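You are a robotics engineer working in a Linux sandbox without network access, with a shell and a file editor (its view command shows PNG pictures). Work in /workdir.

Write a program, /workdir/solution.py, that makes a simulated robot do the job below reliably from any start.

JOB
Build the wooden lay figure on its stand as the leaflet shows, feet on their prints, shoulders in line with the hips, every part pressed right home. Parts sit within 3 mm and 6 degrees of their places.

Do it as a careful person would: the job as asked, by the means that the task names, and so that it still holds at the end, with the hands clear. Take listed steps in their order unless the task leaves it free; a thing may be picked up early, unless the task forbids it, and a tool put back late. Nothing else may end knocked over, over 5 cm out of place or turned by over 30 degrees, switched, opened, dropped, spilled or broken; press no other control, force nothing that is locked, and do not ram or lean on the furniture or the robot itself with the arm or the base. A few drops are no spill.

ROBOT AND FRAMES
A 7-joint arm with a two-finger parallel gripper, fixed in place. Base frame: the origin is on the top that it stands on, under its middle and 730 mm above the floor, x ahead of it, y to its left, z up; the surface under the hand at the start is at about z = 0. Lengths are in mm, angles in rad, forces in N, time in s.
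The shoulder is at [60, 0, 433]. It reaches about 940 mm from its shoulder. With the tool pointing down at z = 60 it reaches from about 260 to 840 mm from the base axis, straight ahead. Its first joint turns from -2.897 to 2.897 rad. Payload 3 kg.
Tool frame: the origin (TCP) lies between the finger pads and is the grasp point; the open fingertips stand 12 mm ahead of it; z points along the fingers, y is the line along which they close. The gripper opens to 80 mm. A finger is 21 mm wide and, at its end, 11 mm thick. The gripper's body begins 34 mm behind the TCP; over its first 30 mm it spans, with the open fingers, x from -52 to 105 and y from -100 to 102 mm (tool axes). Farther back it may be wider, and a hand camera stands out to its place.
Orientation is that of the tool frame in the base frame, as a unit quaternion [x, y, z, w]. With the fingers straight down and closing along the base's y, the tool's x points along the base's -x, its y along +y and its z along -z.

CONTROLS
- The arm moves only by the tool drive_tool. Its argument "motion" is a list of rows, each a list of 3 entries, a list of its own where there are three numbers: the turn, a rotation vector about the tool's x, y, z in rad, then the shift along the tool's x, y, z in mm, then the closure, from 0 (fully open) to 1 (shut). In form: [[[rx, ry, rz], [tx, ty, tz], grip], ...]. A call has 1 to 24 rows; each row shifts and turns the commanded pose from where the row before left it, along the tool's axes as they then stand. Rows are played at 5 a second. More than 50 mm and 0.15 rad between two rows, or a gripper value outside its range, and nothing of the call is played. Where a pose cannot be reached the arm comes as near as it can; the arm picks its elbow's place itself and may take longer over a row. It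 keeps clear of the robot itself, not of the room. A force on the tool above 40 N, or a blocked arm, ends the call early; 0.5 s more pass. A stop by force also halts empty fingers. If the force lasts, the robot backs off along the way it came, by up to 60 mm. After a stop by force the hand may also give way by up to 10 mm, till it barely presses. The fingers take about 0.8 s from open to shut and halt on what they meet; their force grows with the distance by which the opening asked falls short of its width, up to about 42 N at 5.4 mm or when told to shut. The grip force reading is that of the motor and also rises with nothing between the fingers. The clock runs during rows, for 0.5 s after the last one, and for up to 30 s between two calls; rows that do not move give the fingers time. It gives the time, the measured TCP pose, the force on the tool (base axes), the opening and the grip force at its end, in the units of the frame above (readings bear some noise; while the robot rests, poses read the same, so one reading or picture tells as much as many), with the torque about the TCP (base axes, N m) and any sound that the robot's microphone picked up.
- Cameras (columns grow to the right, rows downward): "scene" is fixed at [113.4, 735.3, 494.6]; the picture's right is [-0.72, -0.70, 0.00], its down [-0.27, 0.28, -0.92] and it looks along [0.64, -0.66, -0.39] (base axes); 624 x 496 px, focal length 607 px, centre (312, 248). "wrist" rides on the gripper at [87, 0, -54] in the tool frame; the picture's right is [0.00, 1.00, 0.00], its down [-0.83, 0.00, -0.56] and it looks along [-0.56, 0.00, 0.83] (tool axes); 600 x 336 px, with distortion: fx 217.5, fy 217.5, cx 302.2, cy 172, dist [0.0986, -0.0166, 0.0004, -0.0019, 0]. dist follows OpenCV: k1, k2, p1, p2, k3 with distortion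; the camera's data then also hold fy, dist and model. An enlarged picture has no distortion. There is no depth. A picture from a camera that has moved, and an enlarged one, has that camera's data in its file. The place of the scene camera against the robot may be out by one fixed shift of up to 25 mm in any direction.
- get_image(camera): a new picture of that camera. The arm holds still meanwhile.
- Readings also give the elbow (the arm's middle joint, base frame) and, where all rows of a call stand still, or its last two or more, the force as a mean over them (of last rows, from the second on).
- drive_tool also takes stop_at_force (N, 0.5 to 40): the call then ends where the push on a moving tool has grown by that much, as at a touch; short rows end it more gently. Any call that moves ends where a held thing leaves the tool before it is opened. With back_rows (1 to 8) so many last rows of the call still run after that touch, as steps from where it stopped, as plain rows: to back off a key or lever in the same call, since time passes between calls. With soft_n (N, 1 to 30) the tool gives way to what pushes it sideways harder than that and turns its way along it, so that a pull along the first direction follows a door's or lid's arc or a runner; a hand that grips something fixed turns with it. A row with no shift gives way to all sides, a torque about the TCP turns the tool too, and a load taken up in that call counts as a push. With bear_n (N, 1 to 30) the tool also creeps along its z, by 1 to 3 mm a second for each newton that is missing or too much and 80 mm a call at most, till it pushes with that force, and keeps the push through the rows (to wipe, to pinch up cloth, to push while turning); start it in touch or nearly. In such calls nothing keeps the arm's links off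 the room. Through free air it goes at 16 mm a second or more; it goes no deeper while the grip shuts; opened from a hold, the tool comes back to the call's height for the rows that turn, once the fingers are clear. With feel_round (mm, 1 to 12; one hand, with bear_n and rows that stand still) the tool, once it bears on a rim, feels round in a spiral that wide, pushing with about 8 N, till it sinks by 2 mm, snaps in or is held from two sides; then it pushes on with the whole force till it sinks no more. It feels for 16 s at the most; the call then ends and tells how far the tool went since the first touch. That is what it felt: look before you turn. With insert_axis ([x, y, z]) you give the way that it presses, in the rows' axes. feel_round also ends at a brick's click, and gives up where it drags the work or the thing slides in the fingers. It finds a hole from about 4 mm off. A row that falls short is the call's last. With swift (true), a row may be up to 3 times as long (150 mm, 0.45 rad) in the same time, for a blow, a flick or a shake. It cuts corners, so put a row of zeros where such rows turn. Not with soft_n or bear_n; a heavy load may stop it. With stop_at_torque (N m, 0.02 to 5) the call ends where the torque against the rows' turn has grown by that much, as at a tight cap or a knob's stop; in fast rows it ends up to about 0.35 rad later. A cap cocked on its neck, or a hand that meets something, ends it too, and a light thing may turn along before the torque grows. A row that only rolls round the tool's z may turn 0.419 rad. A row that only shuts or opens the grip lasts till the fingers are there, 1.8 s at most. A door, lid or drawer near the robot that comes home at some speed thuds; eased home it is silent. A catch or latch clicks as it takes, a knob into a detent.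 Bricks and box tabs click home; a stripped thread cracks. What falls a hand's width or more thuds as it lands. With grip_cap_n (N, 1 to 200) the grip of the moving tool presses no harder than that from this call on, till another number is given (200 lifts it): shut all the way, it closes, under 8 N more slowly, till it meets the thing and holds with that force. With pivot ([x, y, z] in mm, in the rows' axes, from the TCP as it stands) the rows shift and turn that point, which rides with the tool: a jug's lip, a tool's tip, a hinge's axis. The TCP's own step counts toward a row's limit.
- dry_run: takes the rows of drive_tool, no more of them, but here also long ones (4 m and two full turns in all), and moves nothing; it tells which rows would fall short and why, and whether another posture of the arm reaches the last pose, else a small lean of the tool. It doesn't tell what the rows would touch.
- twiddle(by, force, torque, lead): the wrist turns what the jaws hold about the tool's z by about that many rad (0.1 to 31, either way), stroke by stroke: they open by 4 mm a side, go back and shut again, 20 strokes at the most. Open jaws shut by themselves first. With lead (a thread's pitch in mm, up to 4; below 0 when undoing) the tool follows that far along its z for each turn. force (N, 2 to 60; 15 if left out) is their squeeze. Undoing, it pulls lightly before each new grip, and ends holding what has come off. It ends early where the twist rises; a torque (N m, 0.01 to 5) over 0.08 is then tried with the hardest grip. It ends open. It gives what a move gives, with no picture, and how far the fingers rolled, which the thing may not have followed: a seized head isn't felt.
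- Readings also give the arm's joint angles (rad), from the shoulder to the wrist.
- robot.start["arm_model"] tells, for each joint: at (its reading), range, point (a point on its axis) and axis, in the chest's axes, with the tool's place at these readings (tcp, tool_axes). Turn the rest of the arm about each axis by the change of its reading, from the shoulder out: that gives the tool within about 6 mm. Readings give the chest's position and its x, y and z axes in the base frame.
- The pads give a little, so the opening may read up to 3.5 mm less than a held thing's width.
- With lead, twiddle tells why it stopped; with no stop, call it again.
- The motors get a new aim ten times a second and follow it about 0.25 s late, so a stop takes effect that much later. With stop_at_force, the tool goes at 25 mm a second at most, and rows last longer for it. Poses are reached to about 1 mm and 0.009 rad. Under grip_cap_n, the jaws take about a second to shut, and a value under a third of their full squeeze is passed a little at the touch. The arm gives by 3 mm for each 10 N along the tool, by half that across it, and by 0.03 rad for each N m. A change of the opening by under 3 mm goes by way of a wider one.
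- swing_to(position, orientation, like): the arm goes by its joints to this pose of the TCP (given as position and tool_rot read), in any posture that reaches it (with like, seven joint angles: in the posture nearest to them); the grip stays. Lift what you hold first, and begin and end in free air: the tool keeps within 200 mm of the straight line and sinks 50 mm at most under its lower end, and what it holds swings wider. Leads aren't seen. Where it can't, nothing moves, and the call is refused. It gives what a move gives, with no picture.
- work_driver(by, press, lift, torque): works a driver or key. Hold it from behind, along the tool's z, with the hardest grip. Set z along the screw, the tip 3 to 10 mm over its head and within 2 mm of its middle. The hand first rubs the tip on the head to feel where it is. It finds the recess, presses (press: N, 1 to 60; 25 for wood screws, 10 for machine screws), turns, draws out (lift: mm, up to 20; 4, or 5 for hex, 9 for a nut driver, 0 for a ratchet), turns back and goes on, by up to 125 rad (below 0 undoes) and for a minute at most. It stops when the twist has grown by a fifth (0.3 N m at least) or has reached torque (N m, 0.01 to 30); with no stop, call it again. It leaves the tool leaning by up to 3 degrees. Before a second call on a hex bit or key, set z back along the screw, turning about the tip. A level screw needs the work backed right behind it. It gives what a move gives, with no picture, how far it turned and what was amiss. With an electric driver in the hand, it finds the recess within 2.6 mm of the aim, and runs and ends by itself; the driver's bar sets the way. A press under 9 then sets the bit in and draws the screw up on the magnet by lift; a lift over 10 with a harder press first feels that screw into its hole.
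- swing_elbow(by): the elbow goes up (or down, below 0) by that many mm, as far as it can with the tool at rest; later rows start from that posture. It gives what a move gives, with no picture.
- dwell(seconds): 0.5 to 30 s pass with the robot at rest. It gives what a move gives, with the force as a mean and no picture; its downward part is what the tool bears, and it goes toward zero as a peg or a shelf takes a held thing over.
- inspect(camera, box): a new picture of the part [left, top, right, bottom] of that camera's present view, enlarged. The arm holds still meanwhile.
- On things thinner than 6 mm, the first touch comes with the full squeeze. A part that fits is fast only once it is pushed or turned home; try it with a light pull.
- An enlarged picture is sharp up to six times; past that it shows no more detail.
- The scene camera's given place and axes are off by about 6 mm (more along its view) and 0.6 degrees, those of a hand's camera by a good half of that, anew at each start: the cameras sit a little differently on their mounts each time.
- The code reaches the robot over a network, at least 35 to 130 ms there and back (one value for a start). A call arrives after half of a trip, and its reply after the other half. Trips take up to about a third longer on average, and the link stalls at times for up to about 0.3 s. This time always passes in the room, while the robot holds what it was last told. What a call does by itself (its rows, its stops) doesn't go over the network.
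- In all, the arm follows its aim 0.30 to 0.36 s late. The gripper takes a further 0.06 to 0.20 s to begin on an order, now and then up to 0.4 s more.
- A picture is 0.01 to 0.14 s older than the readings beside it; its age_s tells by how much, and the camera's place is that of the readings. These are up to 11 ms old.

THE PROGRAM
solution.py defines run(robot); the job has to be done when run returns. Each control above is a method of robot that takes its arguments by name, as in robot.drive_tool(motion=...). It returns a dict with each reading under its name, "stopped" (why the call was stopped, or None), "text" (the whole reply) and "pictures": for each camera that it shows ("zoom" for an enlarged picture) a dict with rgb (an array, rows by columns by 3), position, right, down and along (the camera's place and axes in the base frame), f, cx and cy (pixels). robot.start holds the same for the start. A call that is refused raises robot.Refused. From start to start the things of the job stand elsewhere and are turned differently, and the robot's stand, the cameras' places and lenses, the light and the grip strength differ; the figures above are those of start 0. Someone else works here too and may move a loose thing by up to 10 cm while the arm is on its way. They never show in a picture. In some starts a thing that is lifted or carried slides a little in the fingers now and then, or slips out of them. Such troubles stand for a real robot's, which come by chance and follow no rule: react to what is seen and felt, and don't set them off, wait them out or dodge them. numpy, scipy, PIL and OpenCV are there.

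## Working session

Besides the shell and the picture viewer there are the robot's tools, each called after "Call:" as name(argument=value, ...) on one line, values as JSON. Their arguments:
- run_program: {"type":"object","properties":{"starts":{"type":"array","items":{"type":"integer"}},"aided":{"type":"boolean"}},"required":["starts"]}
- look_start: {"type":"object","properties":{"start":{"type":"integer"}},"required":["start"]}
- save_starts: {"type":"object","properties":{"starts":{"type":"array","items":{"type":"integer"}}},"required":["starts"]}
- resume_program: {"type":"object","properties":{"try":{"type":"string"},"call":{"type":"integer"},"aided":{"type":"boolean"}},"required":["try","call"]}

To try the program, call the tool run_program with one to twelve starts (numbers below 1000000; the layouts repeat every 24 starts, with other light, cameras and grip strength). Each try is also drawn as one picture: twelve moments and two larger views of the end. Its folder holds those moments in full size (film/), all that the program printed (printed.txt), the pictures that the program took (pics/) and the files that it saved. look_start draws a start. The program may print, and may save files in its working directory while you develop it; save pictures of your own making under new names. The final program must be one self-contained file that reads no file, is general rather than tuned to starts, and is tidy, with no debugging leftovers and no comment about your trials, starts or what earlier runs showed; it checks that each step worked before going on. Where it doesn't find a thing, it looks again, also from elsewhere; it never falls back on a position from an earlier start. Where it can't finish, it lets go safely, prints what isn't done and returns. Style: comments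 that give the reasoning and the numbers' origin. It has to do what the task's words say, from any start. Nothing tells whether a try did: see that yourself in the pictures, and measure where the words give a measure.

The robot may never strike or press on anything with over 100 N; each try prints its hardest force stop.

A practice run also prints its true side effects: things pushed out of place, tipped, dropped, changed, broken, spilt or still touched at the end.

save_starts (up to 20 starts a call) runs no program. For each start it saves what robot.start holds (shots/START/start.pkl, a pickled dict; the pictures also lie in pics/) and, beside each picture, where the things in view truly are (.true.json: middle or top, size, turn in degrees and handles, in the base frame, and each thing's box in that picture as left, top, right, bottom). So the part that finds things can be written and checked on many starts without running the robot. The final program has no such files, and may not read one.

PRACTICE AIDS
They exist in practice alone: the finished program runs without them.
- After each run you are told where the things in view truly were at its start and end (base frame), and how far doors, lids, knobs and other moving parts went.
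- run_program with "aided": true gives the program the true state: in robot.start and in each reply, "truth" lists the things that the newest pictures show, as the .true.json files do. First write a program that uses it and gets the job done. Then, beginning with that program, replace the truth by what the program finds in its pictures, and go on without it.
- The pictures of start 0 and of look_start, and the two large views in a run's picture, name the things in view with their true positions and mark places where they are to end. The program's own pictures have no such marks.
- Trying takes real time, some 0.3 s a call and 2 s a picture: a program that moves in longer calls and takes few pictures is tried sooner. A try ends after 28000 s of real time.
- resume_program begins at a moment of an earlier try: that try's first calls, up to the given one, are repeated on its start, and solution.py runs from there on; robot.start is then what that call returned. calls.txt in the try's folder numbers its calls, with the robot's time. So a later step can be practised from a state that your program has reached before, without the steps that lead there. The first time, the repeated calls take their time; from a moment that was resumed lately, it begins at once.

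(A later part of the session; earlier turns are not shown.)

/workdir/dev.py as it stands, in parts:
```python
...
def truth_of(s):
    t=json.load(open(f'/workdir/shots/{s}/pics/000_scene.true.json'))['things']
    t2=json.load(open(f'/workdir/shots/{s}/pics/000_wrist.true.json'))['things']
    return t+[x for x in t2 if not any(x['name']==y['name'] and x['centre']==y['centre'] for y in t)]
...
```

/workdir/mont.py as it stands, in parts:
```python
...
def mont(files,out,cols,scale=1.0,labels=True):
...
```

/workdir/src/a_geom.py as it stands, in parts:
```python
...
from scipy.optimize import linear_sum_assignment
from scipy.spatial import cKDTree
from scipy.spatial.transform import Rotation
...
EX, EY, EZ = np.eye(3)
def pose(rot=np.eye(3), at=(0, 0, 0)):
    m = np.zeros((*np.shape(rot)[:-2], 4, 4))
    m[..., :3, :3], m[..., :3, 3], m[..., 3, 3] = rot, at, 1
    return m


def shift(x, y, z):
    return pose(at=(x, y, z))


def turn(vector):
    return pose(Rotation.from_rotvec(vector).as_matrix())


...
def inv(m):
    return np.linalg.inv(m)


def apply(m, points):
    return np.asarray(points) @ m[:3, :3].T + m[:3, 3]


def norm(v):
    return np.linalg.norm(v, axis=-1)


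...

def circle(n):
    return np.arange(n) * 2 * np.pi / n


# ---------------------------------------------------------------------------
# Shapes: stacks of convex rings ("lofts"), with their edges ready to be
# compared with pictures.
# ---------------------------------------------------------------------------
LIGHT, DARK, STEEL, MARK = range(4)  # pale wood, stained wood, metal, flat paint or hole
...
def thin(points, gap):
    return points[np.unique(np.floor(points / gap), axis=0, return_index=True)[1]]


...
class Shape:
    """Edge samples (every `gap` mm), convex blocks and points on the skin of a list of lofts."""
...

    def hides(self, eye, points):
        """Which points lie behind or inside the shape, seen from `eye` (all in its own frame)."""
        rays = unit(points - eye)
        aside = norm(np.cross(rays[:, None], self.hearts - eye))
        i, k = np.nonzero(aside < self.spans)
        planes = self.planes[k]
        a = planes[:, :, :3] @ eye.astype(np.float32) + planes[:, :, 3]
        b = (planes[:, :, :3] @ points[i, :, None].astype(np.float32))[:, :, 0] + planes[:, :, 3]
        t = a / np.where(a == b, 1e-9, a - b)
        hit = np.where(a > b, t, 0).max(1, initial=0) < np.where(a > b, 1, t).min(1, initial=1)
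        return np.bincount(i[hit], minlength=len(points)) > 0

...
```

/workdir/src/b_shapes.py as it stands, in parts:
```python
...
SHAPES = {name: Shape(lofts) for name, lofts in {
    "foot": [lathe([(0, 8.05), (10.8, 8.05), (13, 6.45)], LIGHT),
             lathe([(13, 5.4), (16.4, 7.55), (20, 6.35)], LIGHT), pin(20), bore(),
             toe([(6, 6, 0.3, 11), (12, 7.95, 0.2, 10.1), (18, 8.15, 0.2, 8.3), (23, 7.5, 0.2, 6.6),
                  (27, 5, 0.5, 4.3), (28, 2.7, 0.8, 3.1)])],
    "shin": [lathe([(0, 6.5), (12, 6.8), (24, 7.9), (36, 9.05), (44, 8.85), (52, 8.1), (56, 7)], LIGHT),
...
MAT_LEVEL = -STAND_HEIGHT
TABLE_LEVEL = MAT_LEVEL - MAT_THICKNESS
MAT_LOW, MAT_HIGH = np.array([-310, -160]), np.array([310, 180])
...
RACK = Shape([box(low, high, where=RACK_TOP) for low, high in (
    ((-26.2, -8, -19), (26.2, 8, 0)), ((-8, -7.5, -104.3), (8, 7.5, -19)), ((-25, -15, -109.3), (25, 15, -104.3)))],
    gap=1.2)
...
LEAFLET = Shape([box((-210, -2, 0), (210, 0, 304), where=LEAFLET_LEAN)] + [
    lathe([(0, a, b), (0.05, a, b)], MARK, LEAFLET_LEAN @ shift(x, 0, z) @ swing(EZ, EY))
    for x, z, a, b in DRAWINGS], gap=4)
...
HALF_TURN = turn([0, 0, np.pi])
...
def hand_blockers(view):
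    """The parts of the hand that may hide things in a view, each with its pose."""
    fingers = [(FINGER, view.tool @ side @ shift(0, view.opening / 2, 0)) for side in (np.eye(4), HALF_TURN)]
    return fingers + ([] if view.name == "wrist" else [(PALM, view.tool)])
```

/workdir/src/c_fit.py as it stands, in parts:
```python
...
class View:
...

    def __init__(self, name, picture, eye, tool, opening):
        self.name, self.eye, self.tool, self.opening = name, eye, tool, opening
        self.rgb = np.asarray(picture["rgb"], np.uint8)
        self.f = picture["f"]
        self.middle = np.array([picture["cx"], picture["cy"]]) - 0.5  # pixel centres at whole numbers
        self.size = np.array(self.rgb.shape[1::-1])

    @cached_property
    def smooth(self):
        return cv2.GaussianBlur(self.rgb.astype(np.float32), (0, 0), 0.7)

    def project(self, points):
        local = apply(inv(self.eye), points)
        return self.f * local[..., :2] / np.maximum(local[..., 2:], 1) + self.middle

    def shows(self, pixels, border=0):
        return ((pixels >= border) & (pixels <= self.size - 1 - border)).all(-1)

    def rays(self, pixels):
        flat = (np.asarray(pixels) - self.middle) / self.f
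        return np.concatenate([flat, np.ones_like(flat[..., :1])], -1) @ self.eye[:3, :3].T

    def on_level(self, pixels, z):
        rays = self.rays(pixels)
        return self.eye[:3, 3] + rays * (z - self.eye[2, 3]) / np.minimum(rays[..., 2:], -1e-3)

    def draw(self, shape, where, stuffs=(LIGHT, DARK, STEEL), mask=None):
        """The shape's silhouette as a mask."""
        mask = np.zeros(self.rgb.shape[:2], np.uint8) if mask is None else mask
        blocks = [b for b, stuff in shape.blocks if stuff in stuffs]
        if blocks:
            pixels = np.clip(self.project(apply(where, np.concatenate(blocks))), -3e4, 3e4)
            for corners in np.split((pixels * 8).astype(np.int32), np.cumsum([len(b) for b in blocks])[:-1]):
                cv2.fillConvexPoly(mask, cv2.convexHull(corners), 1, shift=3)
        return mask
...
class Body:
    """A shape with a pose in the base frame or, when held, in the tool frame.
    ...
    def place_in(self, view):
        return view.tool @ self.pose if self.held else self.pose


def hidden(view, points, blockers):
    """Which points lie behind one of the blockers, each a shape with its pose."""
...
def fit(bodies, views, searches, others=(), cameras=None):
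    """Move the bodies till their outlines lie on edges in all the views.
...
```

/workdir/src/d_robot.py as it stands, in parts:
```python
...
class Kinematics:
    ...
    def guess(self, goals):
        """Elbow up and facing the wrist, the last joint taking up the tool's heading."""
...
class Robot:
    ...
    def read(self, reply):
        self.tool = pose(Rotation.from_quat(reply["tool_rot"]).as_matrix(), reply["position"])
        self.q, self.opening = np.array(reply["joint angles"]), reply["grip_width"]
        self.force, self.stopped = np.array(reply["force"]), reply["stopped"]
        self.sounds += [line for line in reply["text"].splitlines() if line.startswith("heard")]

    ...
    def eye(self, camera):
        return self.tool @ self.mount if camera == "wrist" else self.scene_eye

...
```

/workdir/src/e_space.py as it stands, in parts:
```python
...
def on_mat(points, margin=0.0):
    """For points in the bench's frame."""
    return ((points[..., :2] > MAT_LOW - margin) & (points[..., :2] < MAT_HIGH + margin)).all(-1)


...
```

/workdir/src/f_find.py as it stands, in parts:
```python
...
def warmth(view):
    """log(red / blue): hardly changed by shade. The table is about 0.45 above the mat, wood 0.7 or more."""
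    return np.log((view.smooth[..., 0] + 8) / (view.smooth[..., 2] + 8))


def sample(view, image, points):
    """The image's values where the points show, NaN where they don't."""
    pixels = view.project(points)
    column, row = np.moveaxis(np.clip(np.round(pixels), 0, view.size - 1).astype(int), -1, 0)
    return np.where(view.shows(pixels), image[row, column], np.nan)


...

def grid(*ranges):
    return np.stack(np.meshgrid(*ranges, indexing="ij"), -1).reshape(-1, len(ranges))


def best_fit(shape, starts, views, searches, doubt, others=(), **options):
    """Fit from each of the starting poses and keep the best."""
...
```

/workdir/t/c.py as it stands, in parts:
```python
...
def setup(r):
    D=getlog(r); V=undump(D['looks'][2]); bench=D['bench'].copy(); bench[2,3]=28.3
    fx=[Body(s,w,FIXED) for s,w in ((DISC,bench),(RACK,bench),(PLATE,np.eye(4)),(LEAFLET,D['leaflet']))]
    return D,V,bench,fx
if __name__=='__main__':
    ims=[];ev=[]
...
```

View /workdir/v/a.jpg

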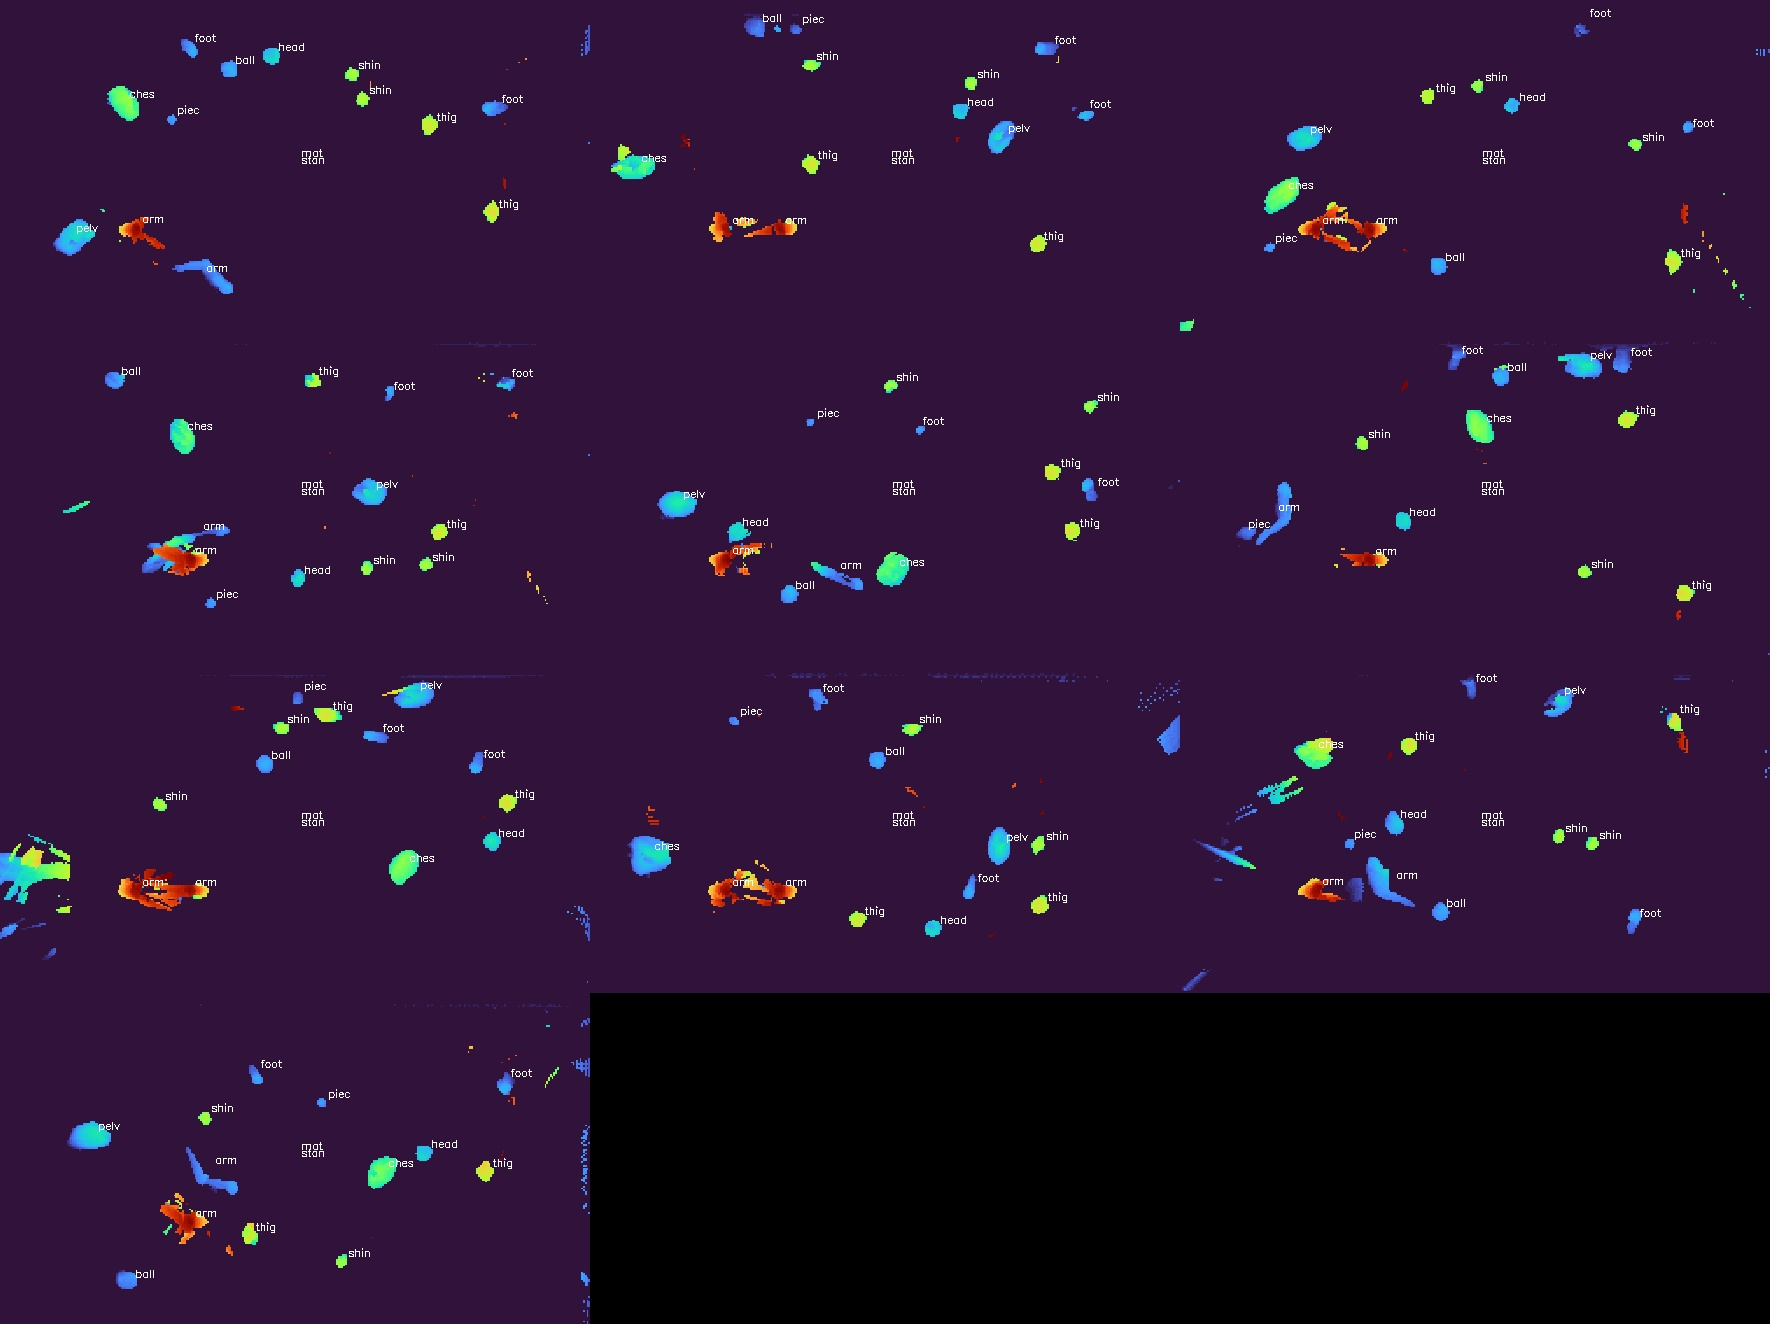

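View /workdir/v/b.jpg

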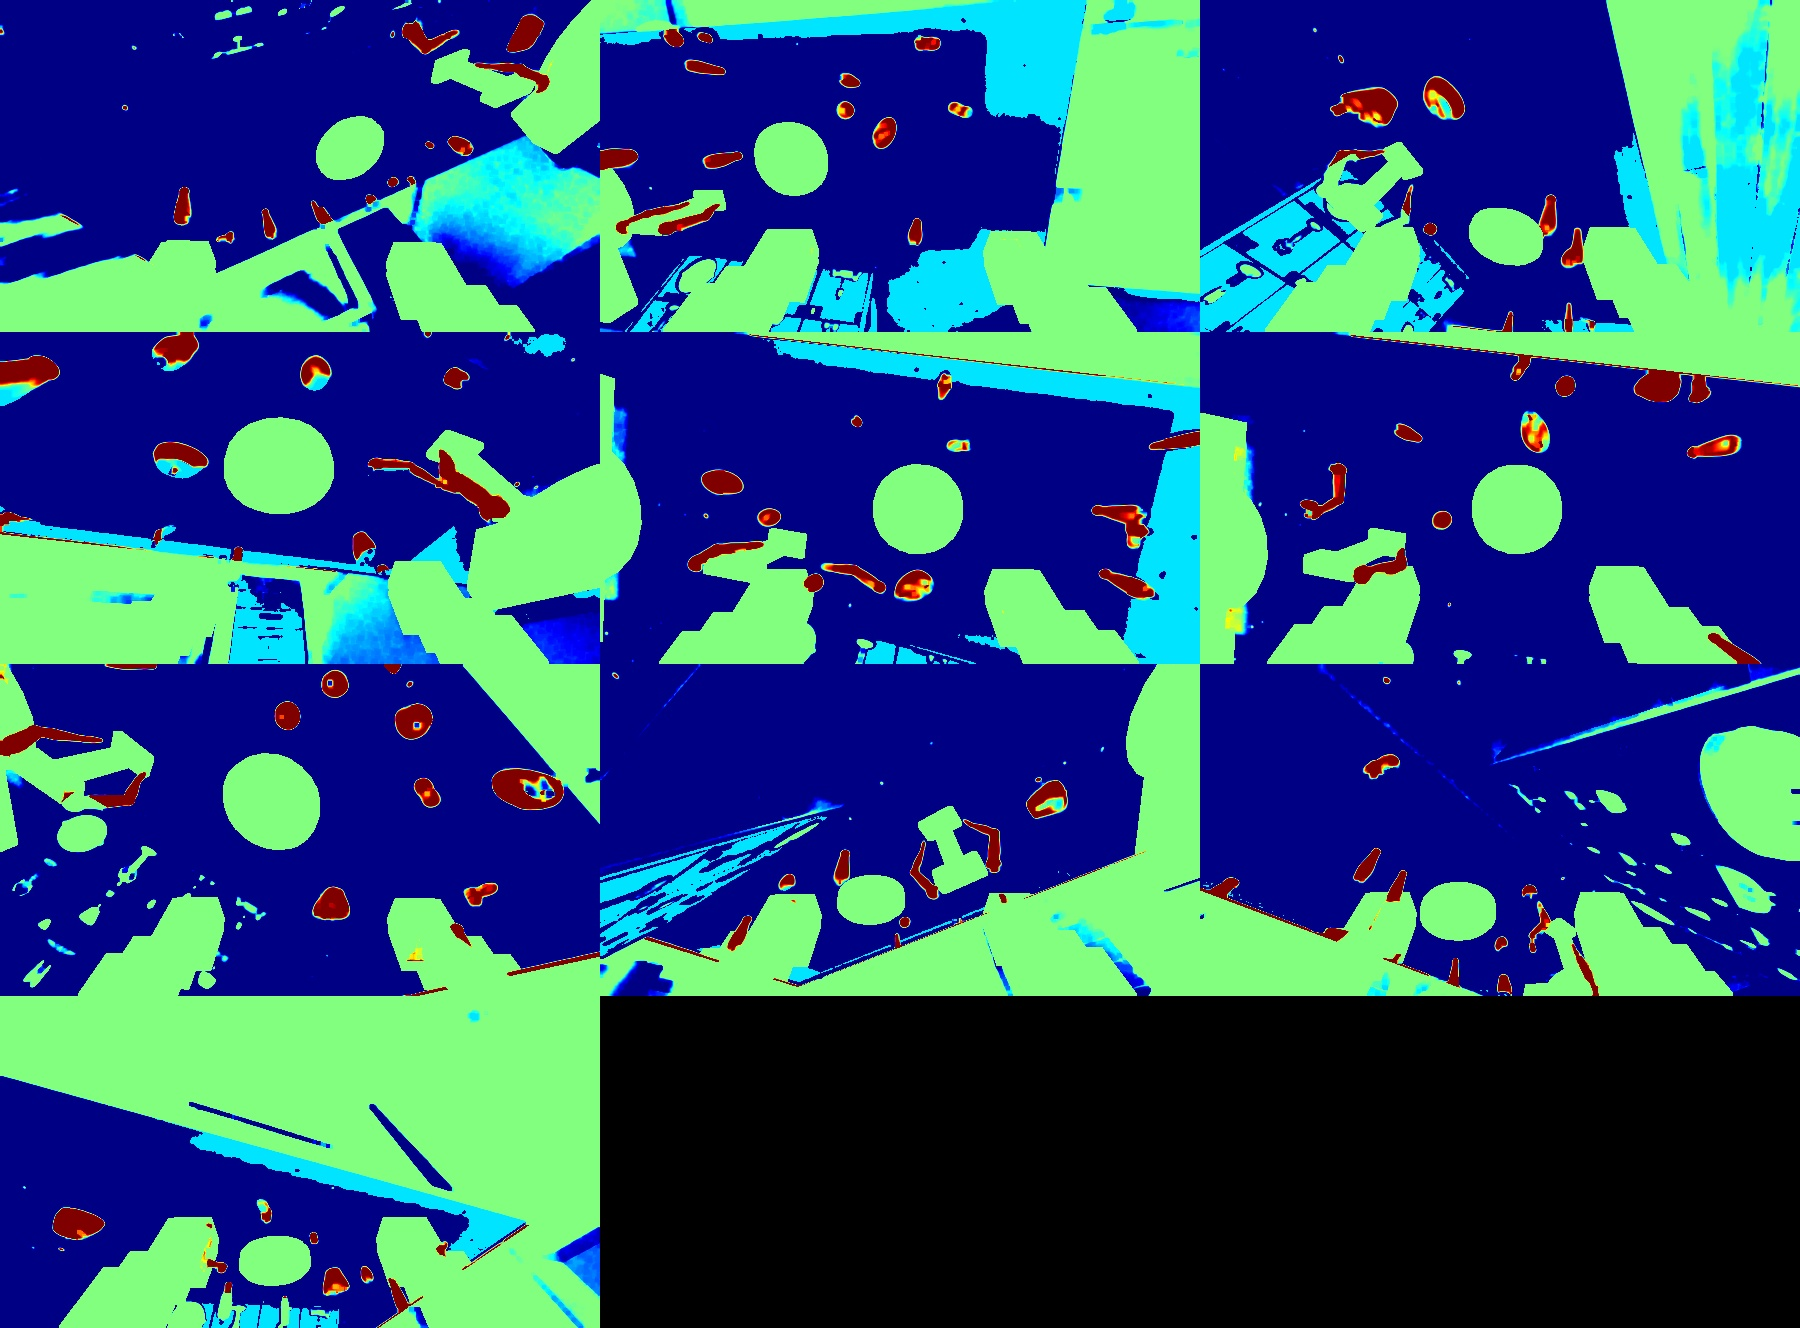

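```bash
cd /workdir && cat > src/g_parts.py <<'E'


# ---------------------------------------------------------------------------
# Finding the loose parts: which pixels show wood, what volume fits those
# pixels in all the views, and which part in which pose fits that volume.
# ---------------------------------------------------------------------------
def floor_under(points):
    """The level of the mat or the table under points in the bench's frame."""
    return np.where(on_mat(points), MAT_LEVEL, TABLE_LEVEL)


def table_edges(views, bench):
    """The table's low and high corner in the bench's frame: beyond its edges the colour changes."""
    table, images = np.array([MAT_LOW - 400.0, MAT_HIGH + 400.0]), [warmth(view) for view in views]
    beyond = np.arange(14, 300, 3)
    for side, axis in ((1, 0), (1, 1), (0, 0)):  # the fourth edge is hidden by the leaflet
        edge = (MAT_LOW, MAT_HIGH)[side][axis] + (2 * side - 1) * beyond
        lines = grid(edge, np.linspace(MAT_LOW[1 - axis], MAT_HIGH[1 - axis], 40), [TABLE_LEVEL])
        lines = apply(bench, lines[:, [axis, 1 - axis, 2]]).reshape(len(beyond), -1, 3)
        colours = np.concatenate([sample(view, image, lines) for view, image in zip(views, images)], 1)
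        rise = colours - colours[0]
        changed = (rise > 0.12).sum(1) > 0.6 * np.isfinite(rise).sum(1) + 5
        if changed.any():
            table[side, axis] = edge[np.argmax(changed)]
    return table


def evidence(view, bench, table, fixtures):
    """For each pixel: up to 1 if it shows loose wood, down to -1 if it shows none, 0 if there is no telling."""
    pixels = np.dstack(np.meshgrid(*map(np.arange, view.size)))
    high, low = (apply(inv(bench), view.on_level(pixels, bench[2, 3] + z)) for z in (MAT_LEVEL, TABLE_LEVEL))
    covered, misleading = np.zeros((2, *pixels.shape[:2]), np.uint8)
    for shape, where in hand_blockers(view) + [(b.shape, b.place_in(view)) for b in fixtures]:
        if shape is not LEAFLET:
            view.draw(shape, where, mask=covered)
        if shape is not RACK:
            view.draw(shape, where, mask=misleading)
    covered, misleading = (cv2.dilate(mask, np.ones((5, 5))) > 0 for mask in (covered, misleading))
    desk = ((low[..., :2] > table[0] + 5) & (low[..., :2] < table[1] - 5)).all(-1) & ~misleading
    image, red = warmth(view), view.smooth[..., 0]
    glare = red > 245
    mat, bare = on_mat(high, -5) & ~covered, desk & ~on_mat(high, 12) & ~covered & ~glare
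    if mat.sum() < 500:
        return np.zeros(image.shape, np.float32)
    mat_level = np.median(image[mat])
    table_level = np.median(image[bare]) if bare.sum() > 500 else mat_level + 0.45
    # Shade warms the table a little, so its level is taken from each pixel's surroundings.
    around = np.where(bare, np.clip(128 + 400 * (image - table_level), 0, 255), 128).astype(np.uint8)
    on_table = (image - table_level - (cv2.medianBlur(around, 41) - 128.0) / 400 - 0.13) / 0.08
    # Brightly lit wood loses its warmth, but on the dark mat its brightness gives it away.
    on_dark = np.maximum((image - mat_level - 0.55) / 0.15, (red - 0.4 * np.median(red[mat]) - 0.6 * 255) / 25)
    wood = np.clip(np.where(mat, on_dark, on_table), -1, 1).astype(np.float32)
    wood = cv2.morphologyEx(wood, cv2.MORPH_CLOSE, np.ones((5, 5)))  # pins and slots leave holes in a part
    return np.where(wood > 0, wood * desk, wood * ~covered * np.where(glare, 0.25, 1)).astype(np.float32)


class Hull:
    """A grid in the bench's frame: near 1 where all the views see wood, near -1 where some see none."""

    CELL = 2.5

    def __init__(self, views, maps, bench, low, high):
        self.origin = np.array(low, float)
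        count = ((np.array(high) - low) / self.CELL).astype(int) + 1
        sums = np.zeros((*count[::-1], 2), np.float32)
        for view, wood in zip(views, maps):
            both = np.dstack([np.maximum(wood, 0), np.maximum(-wood, 0)])
            lens = np.array([[view.f, 0, view.middle[0]], [0, view.f, view.middle[1]], [0, 0, 1]])
            for k in range(count[2]):
                level = inv(view.eye) @ bench @ shift(*self.origin + k * self.CELL * EZ)
                sums[k] += cv2.warpPerspective(both, lens @ (level[:3, [0, 1, 3]] * [self.CELL, self.CELL, 1]),
                                               count[:2].tolist(), flags=cv2.INTER_LINEAR | cv2.WARP_INVERSE_MAP)
        yes, no = sums.T
        # Two views must agree on wood, and one clear sight through a cell outweighs two of wood.
        self.values = np.ascontiguousarray((yes - 2.5 * no - 1.2) / (yes + 2.5 * no + 1.2))

    def at(self, points):
        cells = np.moveaxis(np.round((points - self.origin) / self.CELL).astype(int), -1, 0)
        return self.values.ravel()[np.ravel_multi_index(cells, self.values.shape, mode="clip")]

    def blobs(self):
        """The points of each lump of over 0.8 cm3 (the neck has 2.4) that nearly reaches down, the largest first."""
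        labels = ndimage.label(self.values > 0.1)[0]
        points, mine = np.argwhere(labels) * self.CELL + self.origin, labels[labels > 0]
        sizes = np.bincount(mine, minlength=1) * self.CELL ** 3
        lumps = [points[mine == k] for k in np.argsort(-sizes) if sizes[k] > 800]
        return [lump for lump in lumps if lump[:, 2].min() < MAT_LEVEL + 20]

    def search(self, shape, lie, blob, chance):
        """The pose, at rest and about as `lie` has it, in which the shape fills the most of the blob: (mm3, pose).

        Each round keeps the best of a few hundred poses and scatters new ones round them.
        """
        core, middle, count = shape.core, shape.core.mean(0), 300
        spins = turn(np.outer(chance.uniform(0, 2 * np.pi, count), EZ))
        rots = (spins @ turn(chance.normal(0, 0.25, (count, 3)) * (chance.random((count, 1)) < 0.5)) @ lie)[:, :3, :3]
        places = blob[chance.integers(len(blob), size=count)]
        places[::2] = blob.mean(0) + chance.normal(0, 2, (count // 2, 3))
        for scatter in np.geomspace(1, 0.15, 9):
            low = (shape.corners - middle) @ rots.swapaxes(1, 2) + places[:, None]
            places[:, 2] += (floor_under(low) - low[..., 2]).max(1)
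            filled = self.at((core - middle) @ rots.swapaxes(1, 2) + places[:, None]).mean(1)
            best = np.argsort(-filled)[:15]
            found = filled[best[0]] * shape.volume, pose(rots[best[0]], places[best[0]]) @ shift(*-middle)
            noise = scatter * chance.normal(size=(count, 6)) * (np.arange(count) >= len(best))[:, None]
            parents = np.resize(best, count)
            rots, places = turn(0.25 * noise[:, 3:])[:, :3, :3] @ rots[parents], places[parents] + 4 * noise[:, :3]
        return found


def lies(kind):
    """The ways in which a part can come to rest."""
    on_back, on_side = turn(np.pi / 2 * EX), turn(np.pi / 2 * EY)
    if kind == "arm":
        return [on_back, inv(on_back), turn(2 * EY), turn(-2 * EY)]
    return [np.eye(4), on_back] + {"foot": [on_side, inv(on_side)], "pelvis": [on_side], "chest": [on_side]}.get(kind, [])


class Finder:
    """Explains the wood in a set of views, part by part."""

    def __init__(self, views, bench, table, fixtures, chance):
        self.views, self.bench, self.fixtures, self.chance = views, bench, fixtures, chance
        self.maps = [evidence(view, bench, table, fixtures) for view in views]

    def explain(self, body):
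        for view, wood in zip(self.views, self.maps):
            wood[(cv2.dilate(view.draw(body.shape, body.pose), np.ones((3, 3))) > 0) & (wood > 0)] = 0

    def nearest_views(self, point, count):
        grains = [norm(point - v.eye[:3, 3]) / v.f for v in self.views]
        usable = [v for v in (self.views[k] for k in np.argsort(grains)) if v.shows(v.project(point), 5)
                  and not hidden(v, point[None], hand_blockers(v))[0]]
        return usable[:count]

    def rate(self, kind, where, others):
        """Fit the part from a first guess. Its `gain` is the number of wooden pixels that it accounts for."""
        shape = SHAPES[kind]
        body = Body(shape, where, (3, 3, 3, 0.15, 0.15, 0.15), about=shift(*shape.centre))
        fit([body], self.nearest_views(apply(where, shape.centre), 6), (4, 2.5, 1.5), others)
        inside = np.concatenate([wood[view.draw(shape, body.pose, (LIGHT, DARK)) > 0]
                                 for view, wood in zip(self.views, self.maps)])
        body.kind, body.gain, body.purity = kind, inside.sum(), inside.sum() / (abs(inside).sum() + 20)
        return body

    def readings(self, hull, blob, kinds, others):
        """The best pose of each kind of part that the blob may be."""
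        volume, guesses = len(blob) * hull.CELL ** 3, []
        for kind in kinds:
            if SHAPES[kind].volume < 3.5 * volume:
                guesses += [(*hull.search(SHAPES[kind], lie, blob, self.chance), kind) for lie in lies(kind)]
        guesses.sort(key=lambda guess: -guess[0])
        bodies = []
        for _, where, kind in guesses[:5]:
            # A hull hardly tells a part's two ends apart, so it is also tried turned round.
            middle = shift(*apply(where, SHAPES[kind].core.mean(0)))
            flips = [HALF_TURN] if kind == "foot" or kind != "arm" and where[2, 2] < 0.7 else []
            bodies += [self.rate(kind, self.bench @ middle @ flip @ inv(middle) @ where, others)
                       for flip in [np.eye(4)] + flips]
        return bodies
E
python3 - <<'E'
import re
s=open('/workdir/src/a_geom.py').read()
s=s.replace('''    def hides(self, eye, points):''','''    @cached_property
    def corners(self):
        """Points on which the shape can rest."""
        return thin(self.skin[ConvexHull(self.skin).vertices], 5)

    @cached_property
    def filling(self):
        """A 1 mm grid of the points in its wood."""
        points = grid(*map(np.arange, self.points.min(0), self.points.max(0)))
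        return points[Shape([loft for loft in self.lofts if loft[1] <= DARK]).inside(points, 0.12)]

    @property
    def volume(self):
        return len(self.filling)

    @cached_property
    def core(self):
        return self.filling[np.random.default_rng(0).choice(self.volume, 100, replace=False)]

    def hides(self, eye, points):''')
s=s.replace("from scipy.spatial import cKDTree","from scipy.spatial import ConvexHull, cKDTree")
s=s.replace('''def circle(n):
    return np.arange(n) * 2 * np.pi / n
''','''def circle(n):
    return np.arange(n) * 2 * np.pi / n


def grid(*ranges):
    return np.stack(np.meshgrid(*ranges, indexing="ij"), -1).reshape(-1, len(ranges))
''')
open('/workdir/src/a_geom.py','w').write(s)
s=open('/workdir/src/f_find.py').read()
s=s.replace('''def grid(*ranges):
    return np.stack(np.meshgrid(*ranges, indexing="ij"), -1).reshape(-1, len(ranges))


''','')
open('/workdir/src/f_find.py','w').write(s)
E
cat > t/d.py <<'E'
from t.c import *
def truths(r,bench): return [(t['name'].split()[-1].replace('ball','waist').replace('piece','neck'),np.array(t['centre']),t.get('tilt')) for t in truth_of(int(r.split('start')[1])%24)]
if __name__=='__main__':
  for k,s in SHAPES.items(): t=time.time(); print(k,s.volume,len(s.corners),'%.1f'%(time.time()-t),end='; ')
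  for r in sys.argv[1:]:
    D,V,bench,fx=setup(r); t=time.time(); table=table_edges(V,bench); print(r,table.ravel())
    F=Finder(V,bench,table,fx,np.random.default_rng(0))
    H=Hull(V,F.maps,bench,(-420,-230,TABLE_LEVEL),(420,240,100)); T=truths(r,bench)
    for blob in H.blobs():
        t=time.time(); c=apply(bench,blob.mean(0)); n,tc,tilt=min(T,key=lambda x:norm(x[1]-c))
        B=F.readings(H,blob,list(SHAPES),fx); B.sort(key=lambda b:-b.gain*b.support)
        print('%5.1f'%(len(blob)/64),n if norm(tc-c)<25 else '-',tilt,'%.1fs'%(time.time()-t),' | '.join('%s t%d g%d p%.2f s%.2f d%.1f'%(b.kind,np.degrees(np.arccos(np.clip(b.pose[2,2],-1,1))),b.gain,b.purity,b.support,norm(apply(b.pose,b.shape.centre)-tc)) for b in B[:4]))
E
touch t/__init__.py; ./py t/d.py 013_start32 013_start25
```

```text
foot 5387 56 0.0; shin 10817 68 0.0; thigh 18237 72 0.1; pelvis 30894 140 0.3; waist 7304 88 0.0; chest 47988 128 0.3; neck 2335 40 0.0; head 11442 131 0.1; arm 12836 53 0.4; 013_start32 [-710. -560.  444.  221.]
 58.7 chest 0 2.3s chest t0 g9587 p0.87 s0.82 d0.6 | chest t0 g9584 p0.87 s0.81 d0.7 | chest t97 g9066 p0.85 s0.53 d2.5 | chest t91 g8718 p0.75 s0.53 d1.5
 40.7 pelvis 19 2.4s pelvis t21 g3363 p0.92 s0.73 d1.0 | pelvis t70 g2902 p0.82 s0.43 d9.1 | pelvis t87 g2803 p0.72 s0.40 d3.5 | chest t61 g2873 p0.70 s0.39 d4.5
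 25.7 arm 87 2.0s arm t86 g4935 p0.90 s0.78 d0.4 | arm t87 g4952 p0.90 s0.73 d0.6 | shin t89 g2978 p0.74 s0.57 d29.2 | shin t90 g2985 p0.72 s0.56 d20.6
 22.1 arm 2 2.2s foot t12 g406 p0.95 s0.53 d65.2 | foot t79 g415 p0.95 s0.42 d67.7 | foot t74 g498 p0.58 s0.33 d59.7 | foot t13 g480 p0.82 s0.34 d62.3
 20.9 thigh 0 1.4s thigh t0 g3777 p0.90 s0.79 d0.7 | thigh t0 g3779 p0.90 s0.77 d0.7 | shin t4 g3021 p0.93 s0.52 d2.5 | shin t2 g3094 p0.95 s0.47 d1.8
 19.7 thigh 0 2.4s thigh t0 g4876 p0.79 s0.80 d0.6 | thigh t0 g4879 p0.79 s0.79 d0.6 | shin t5 g4138 p0.87 s0.49 d4.2 | shin t5 g4157 p0.87 s0.48 d4.2
 11.9 head 0 2.4s head t1 g2910 p0.77 s0.89 d0.7 | head t1 g2905 p0.77 s0.89 d0.7 | waist t168 g2849 p0.87 s0.60 d1.6 | waist t164 g2807 p0.86 s0.59 d1.4
 11.1 shin 0 2.2s shin t0 g2121 p0.67 s0.87 d0.8 | shin t0 g2111 p0.66 s0.87 d0.8 | foot t73 g1451 p0.58 s0.38 d16.6 | foot t76 g1227 p0.49 s0.36 d18.7
 10.3 shin 0 2.2s shin t0 g2252 p0.65 s0.85 d0.6 | shin t0 g2249 p0.65 s0.84 d0.6 | thigh t6 g1107 p0.24 s0.48 d5.3 | thigh t6 g1115 p0.24 s0.47 d5.1
 10.0 waist 0 2.4s waist t1 g2071 p0.80 s0.77 d0.8 | waist t1 g2067 p0.80 s0.77 d0.8 | head t32 g1667 p0.56 s0.57 d3.0 | head t46 g1419 p0.47 s0.52 d3.4
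  8.5 foot 0 2.1s foot t8 g1310 p0.75 s0.51 d2.0 | thigh t90 g1520 p0.40 s0.36 d34.7 | arm t84 g1797 p0.49 s0.29 d26.2 | arm t88 g1591 p0.40 s0.28 d23.0
  6.7 foot 0 2.3s foot t1 g1925 p0.82 s0.64 d1.6 | foot t7 g1572 p0.75 s0.41 d5.6 | foot t72 g1424 p0.60 s0.42 d8.8 | foot t97 g1462 p0.64 s0.40 d13.7
  4.8 neck 93 1.8s arm t93 g3738 p0.70 s0.49 d52.3 | arm t78 g1913 p0.42 s0.39 d20.1 | shin t107 g1080 p0.36 s0.44 d20.9 | shin t71 g973 p0.31 s0.47 d31.5
013_start25 [-710. -560.  441.  221.]
 65.3 chest 0 2.1s chest t0 g8207 p0.91 s0.74 d0.9 | chest t0 g8212 p0.91 s0.74 d0.9 | chest t92 g7789 p0.87 s0.47 d1.0 | chest t100 g7544 p0.87 s0.48 d1.7
 40.1 pelvis 0 2.2s pelvis t0 g6154 p0.87 s0.84 d1.0 | pelvis t85 g5517 p0.77 s0.50 d7.6 | pelvis t87 g5456 p0.76 s0.51 d7.0 | pelvis t87 g5479 p0.77 s0.50 d7.1
 21.3 arm 2 2.0s arm t19 g3524 p0.54 s0.32 d15.5 | arm t18 g2587 p0.38 s0.26 d21.0 | arm t141 g241 p0.03 s0.28 d22.4 | neck t82 g-37 p-0.12 s0.28 d68.1
 21.0 thigh 0 2.0s thigh t0 g4555 p0.88 s0.69 d0.6 | thigh t0 g4545 p0.88 s0.69 d0.6 | shin t3 g3554 p0.90 s0.55 d3.7 | shin t3 g3558 p0.90 s0.55 d3.7
 18.9 thigh 0 2.4s thigh t0 g4151 p0.77 s0.75 d1.1 | thigh t0 g4155 p0.77 s0.75 d1.1 | shin t5 g3599 p0.83 s0.49 d3.5 | shin t0 g3732 p0.88 s0.43 d3.0
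 16.8 arm 2 2.4s arm t15 g1074 p0.30 s0.29 d17.1 | arm t31 g730 p0.21 s0.35 d25.5 | foot t139 g70 p0.12 s0.43 d55.4 | neck t30 g57 p0.38 s0.41 d54.8
 11.1 head 0 2.4s head t1 g1932 p0.71 s0.91 d1.3 | head t1 g1921 p0.70 s0.91 d1.3 | waist t166 g2030 p0.85 s0.67 d1.9 | waist t178 g2017 p0.84 s0.67 d0.5
 11.0 shin 0 2.1s shin t0 g2993 p0.66 s0.83 d1.0 | shin t0 g2978 p0.65 s0.83 d1.0 | thigh t4 g1313 p0.21 s0.44 d5.6 | thigh t4 g1313 p0.21 s0.44 d5.7
 10.7 shin 0 2.0s shin t0 g2284 p0.65 s0.83 d1.3 | shin t0 g2265 p0.65 s0.83 d1.3 | thigh t6 g875 p0.18 s0.46 d6.6 | thigh t5 g886 p0.17 s0.44 d6.8
  9.0 waist 0 2.3s waist t1 g1995 p0.80 s0.70 d1.5 | waist t38 g2018 p0.83 s0.67 d4.4 | head t75 g1301 p0.41 s0.51 d7.1 | head t95 g1319 p0.42 s0.50 d5.8
  7.1 foot 0 2.1s foot t0 g2626 p0.71 s0.69 d1.8 | foot t148 g2468 p0.65 s0.50 d16.5 | foot t81 g2119 p0.57 s0.39 d12.9 | waist t48 g1715 p0.54 s0.38 d4.9
  2.8 neck 0 1.7s neck t1 g986 p0.64 s0.71 d1.0 | neck t69 g783 p0.50 s0.46 d6.0 | neck t74 g736 p0.49 s0.45 d6.8 | foot t89 g75 p0.03 s0.35 d12.5
  1.7 foot 93 1.5s foot t92 g582 p0.37 s0.52 d1.5 | neck t93 g524 p0.62 s0.52 d10.4 | neck t90 g506 p0.60 s0.47 d15.7 | foot t84 g377 p0.24 s0.36 d17.4
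```

```bash
cd /workdir && cat > t/e.py <<'E'
from t.c import *
ims=[]
for r in RUNS:
  D,V,bench,fx=setup(r)
  for k in (1,4,7):
    view=V[k]
    pixels = np.dstack(np.meshgrid(*map(np.arange, view.size)))
    high, low = (apply(inv(bench), view.on_level(pixels, bench[2, 3] + z)) for z in (MAT_LEVEL, TABLE_LEVEL))
    m=np.zeros(pixels.shape[:2],np.uint8)
    for shape, where in hand_blockers(view) + [(b.shape, b.place_in(view)) for b in fx]: view.draw(shape,where,mask=m)
    m=cv2.dilate(m,np.ones((5,5)))>0
    bare=((low[..., :2] > TABLE[0] + 5) & (low[..., :2] < TABLE[1] - 5)).all(-1)&~m&~on_mat(high,12)&(low[...,0]>-450)&(low[...,1]>-260)
    mat=on_mat(high,-5)&~m
    w=warmth(view); w=w-np.median(w[mat]); g=view.smooth[...,1]
    h=lambda k:np.log1p(np.histogram2d(w[k],g[k],(np.linspace(-.2,1.5,171),np.arange(257)))[0][::-1])
    im=np.clip(np.dstack([h(mat)*90,h(bare)*70,h(bare)*70]),0,255).astype(np.uint8)
    for y in (0,.5,1): cv2.line(im,(0,int(170-(y+.2)*100)),(255,int(170-(y+.2)*100)),(60,60,60))
    im[:,0]=255; ims.append(im)
mont(ims,'v/a.jpg',6,1.1)
E
./py t/e.py
```

```text
(no output)
```

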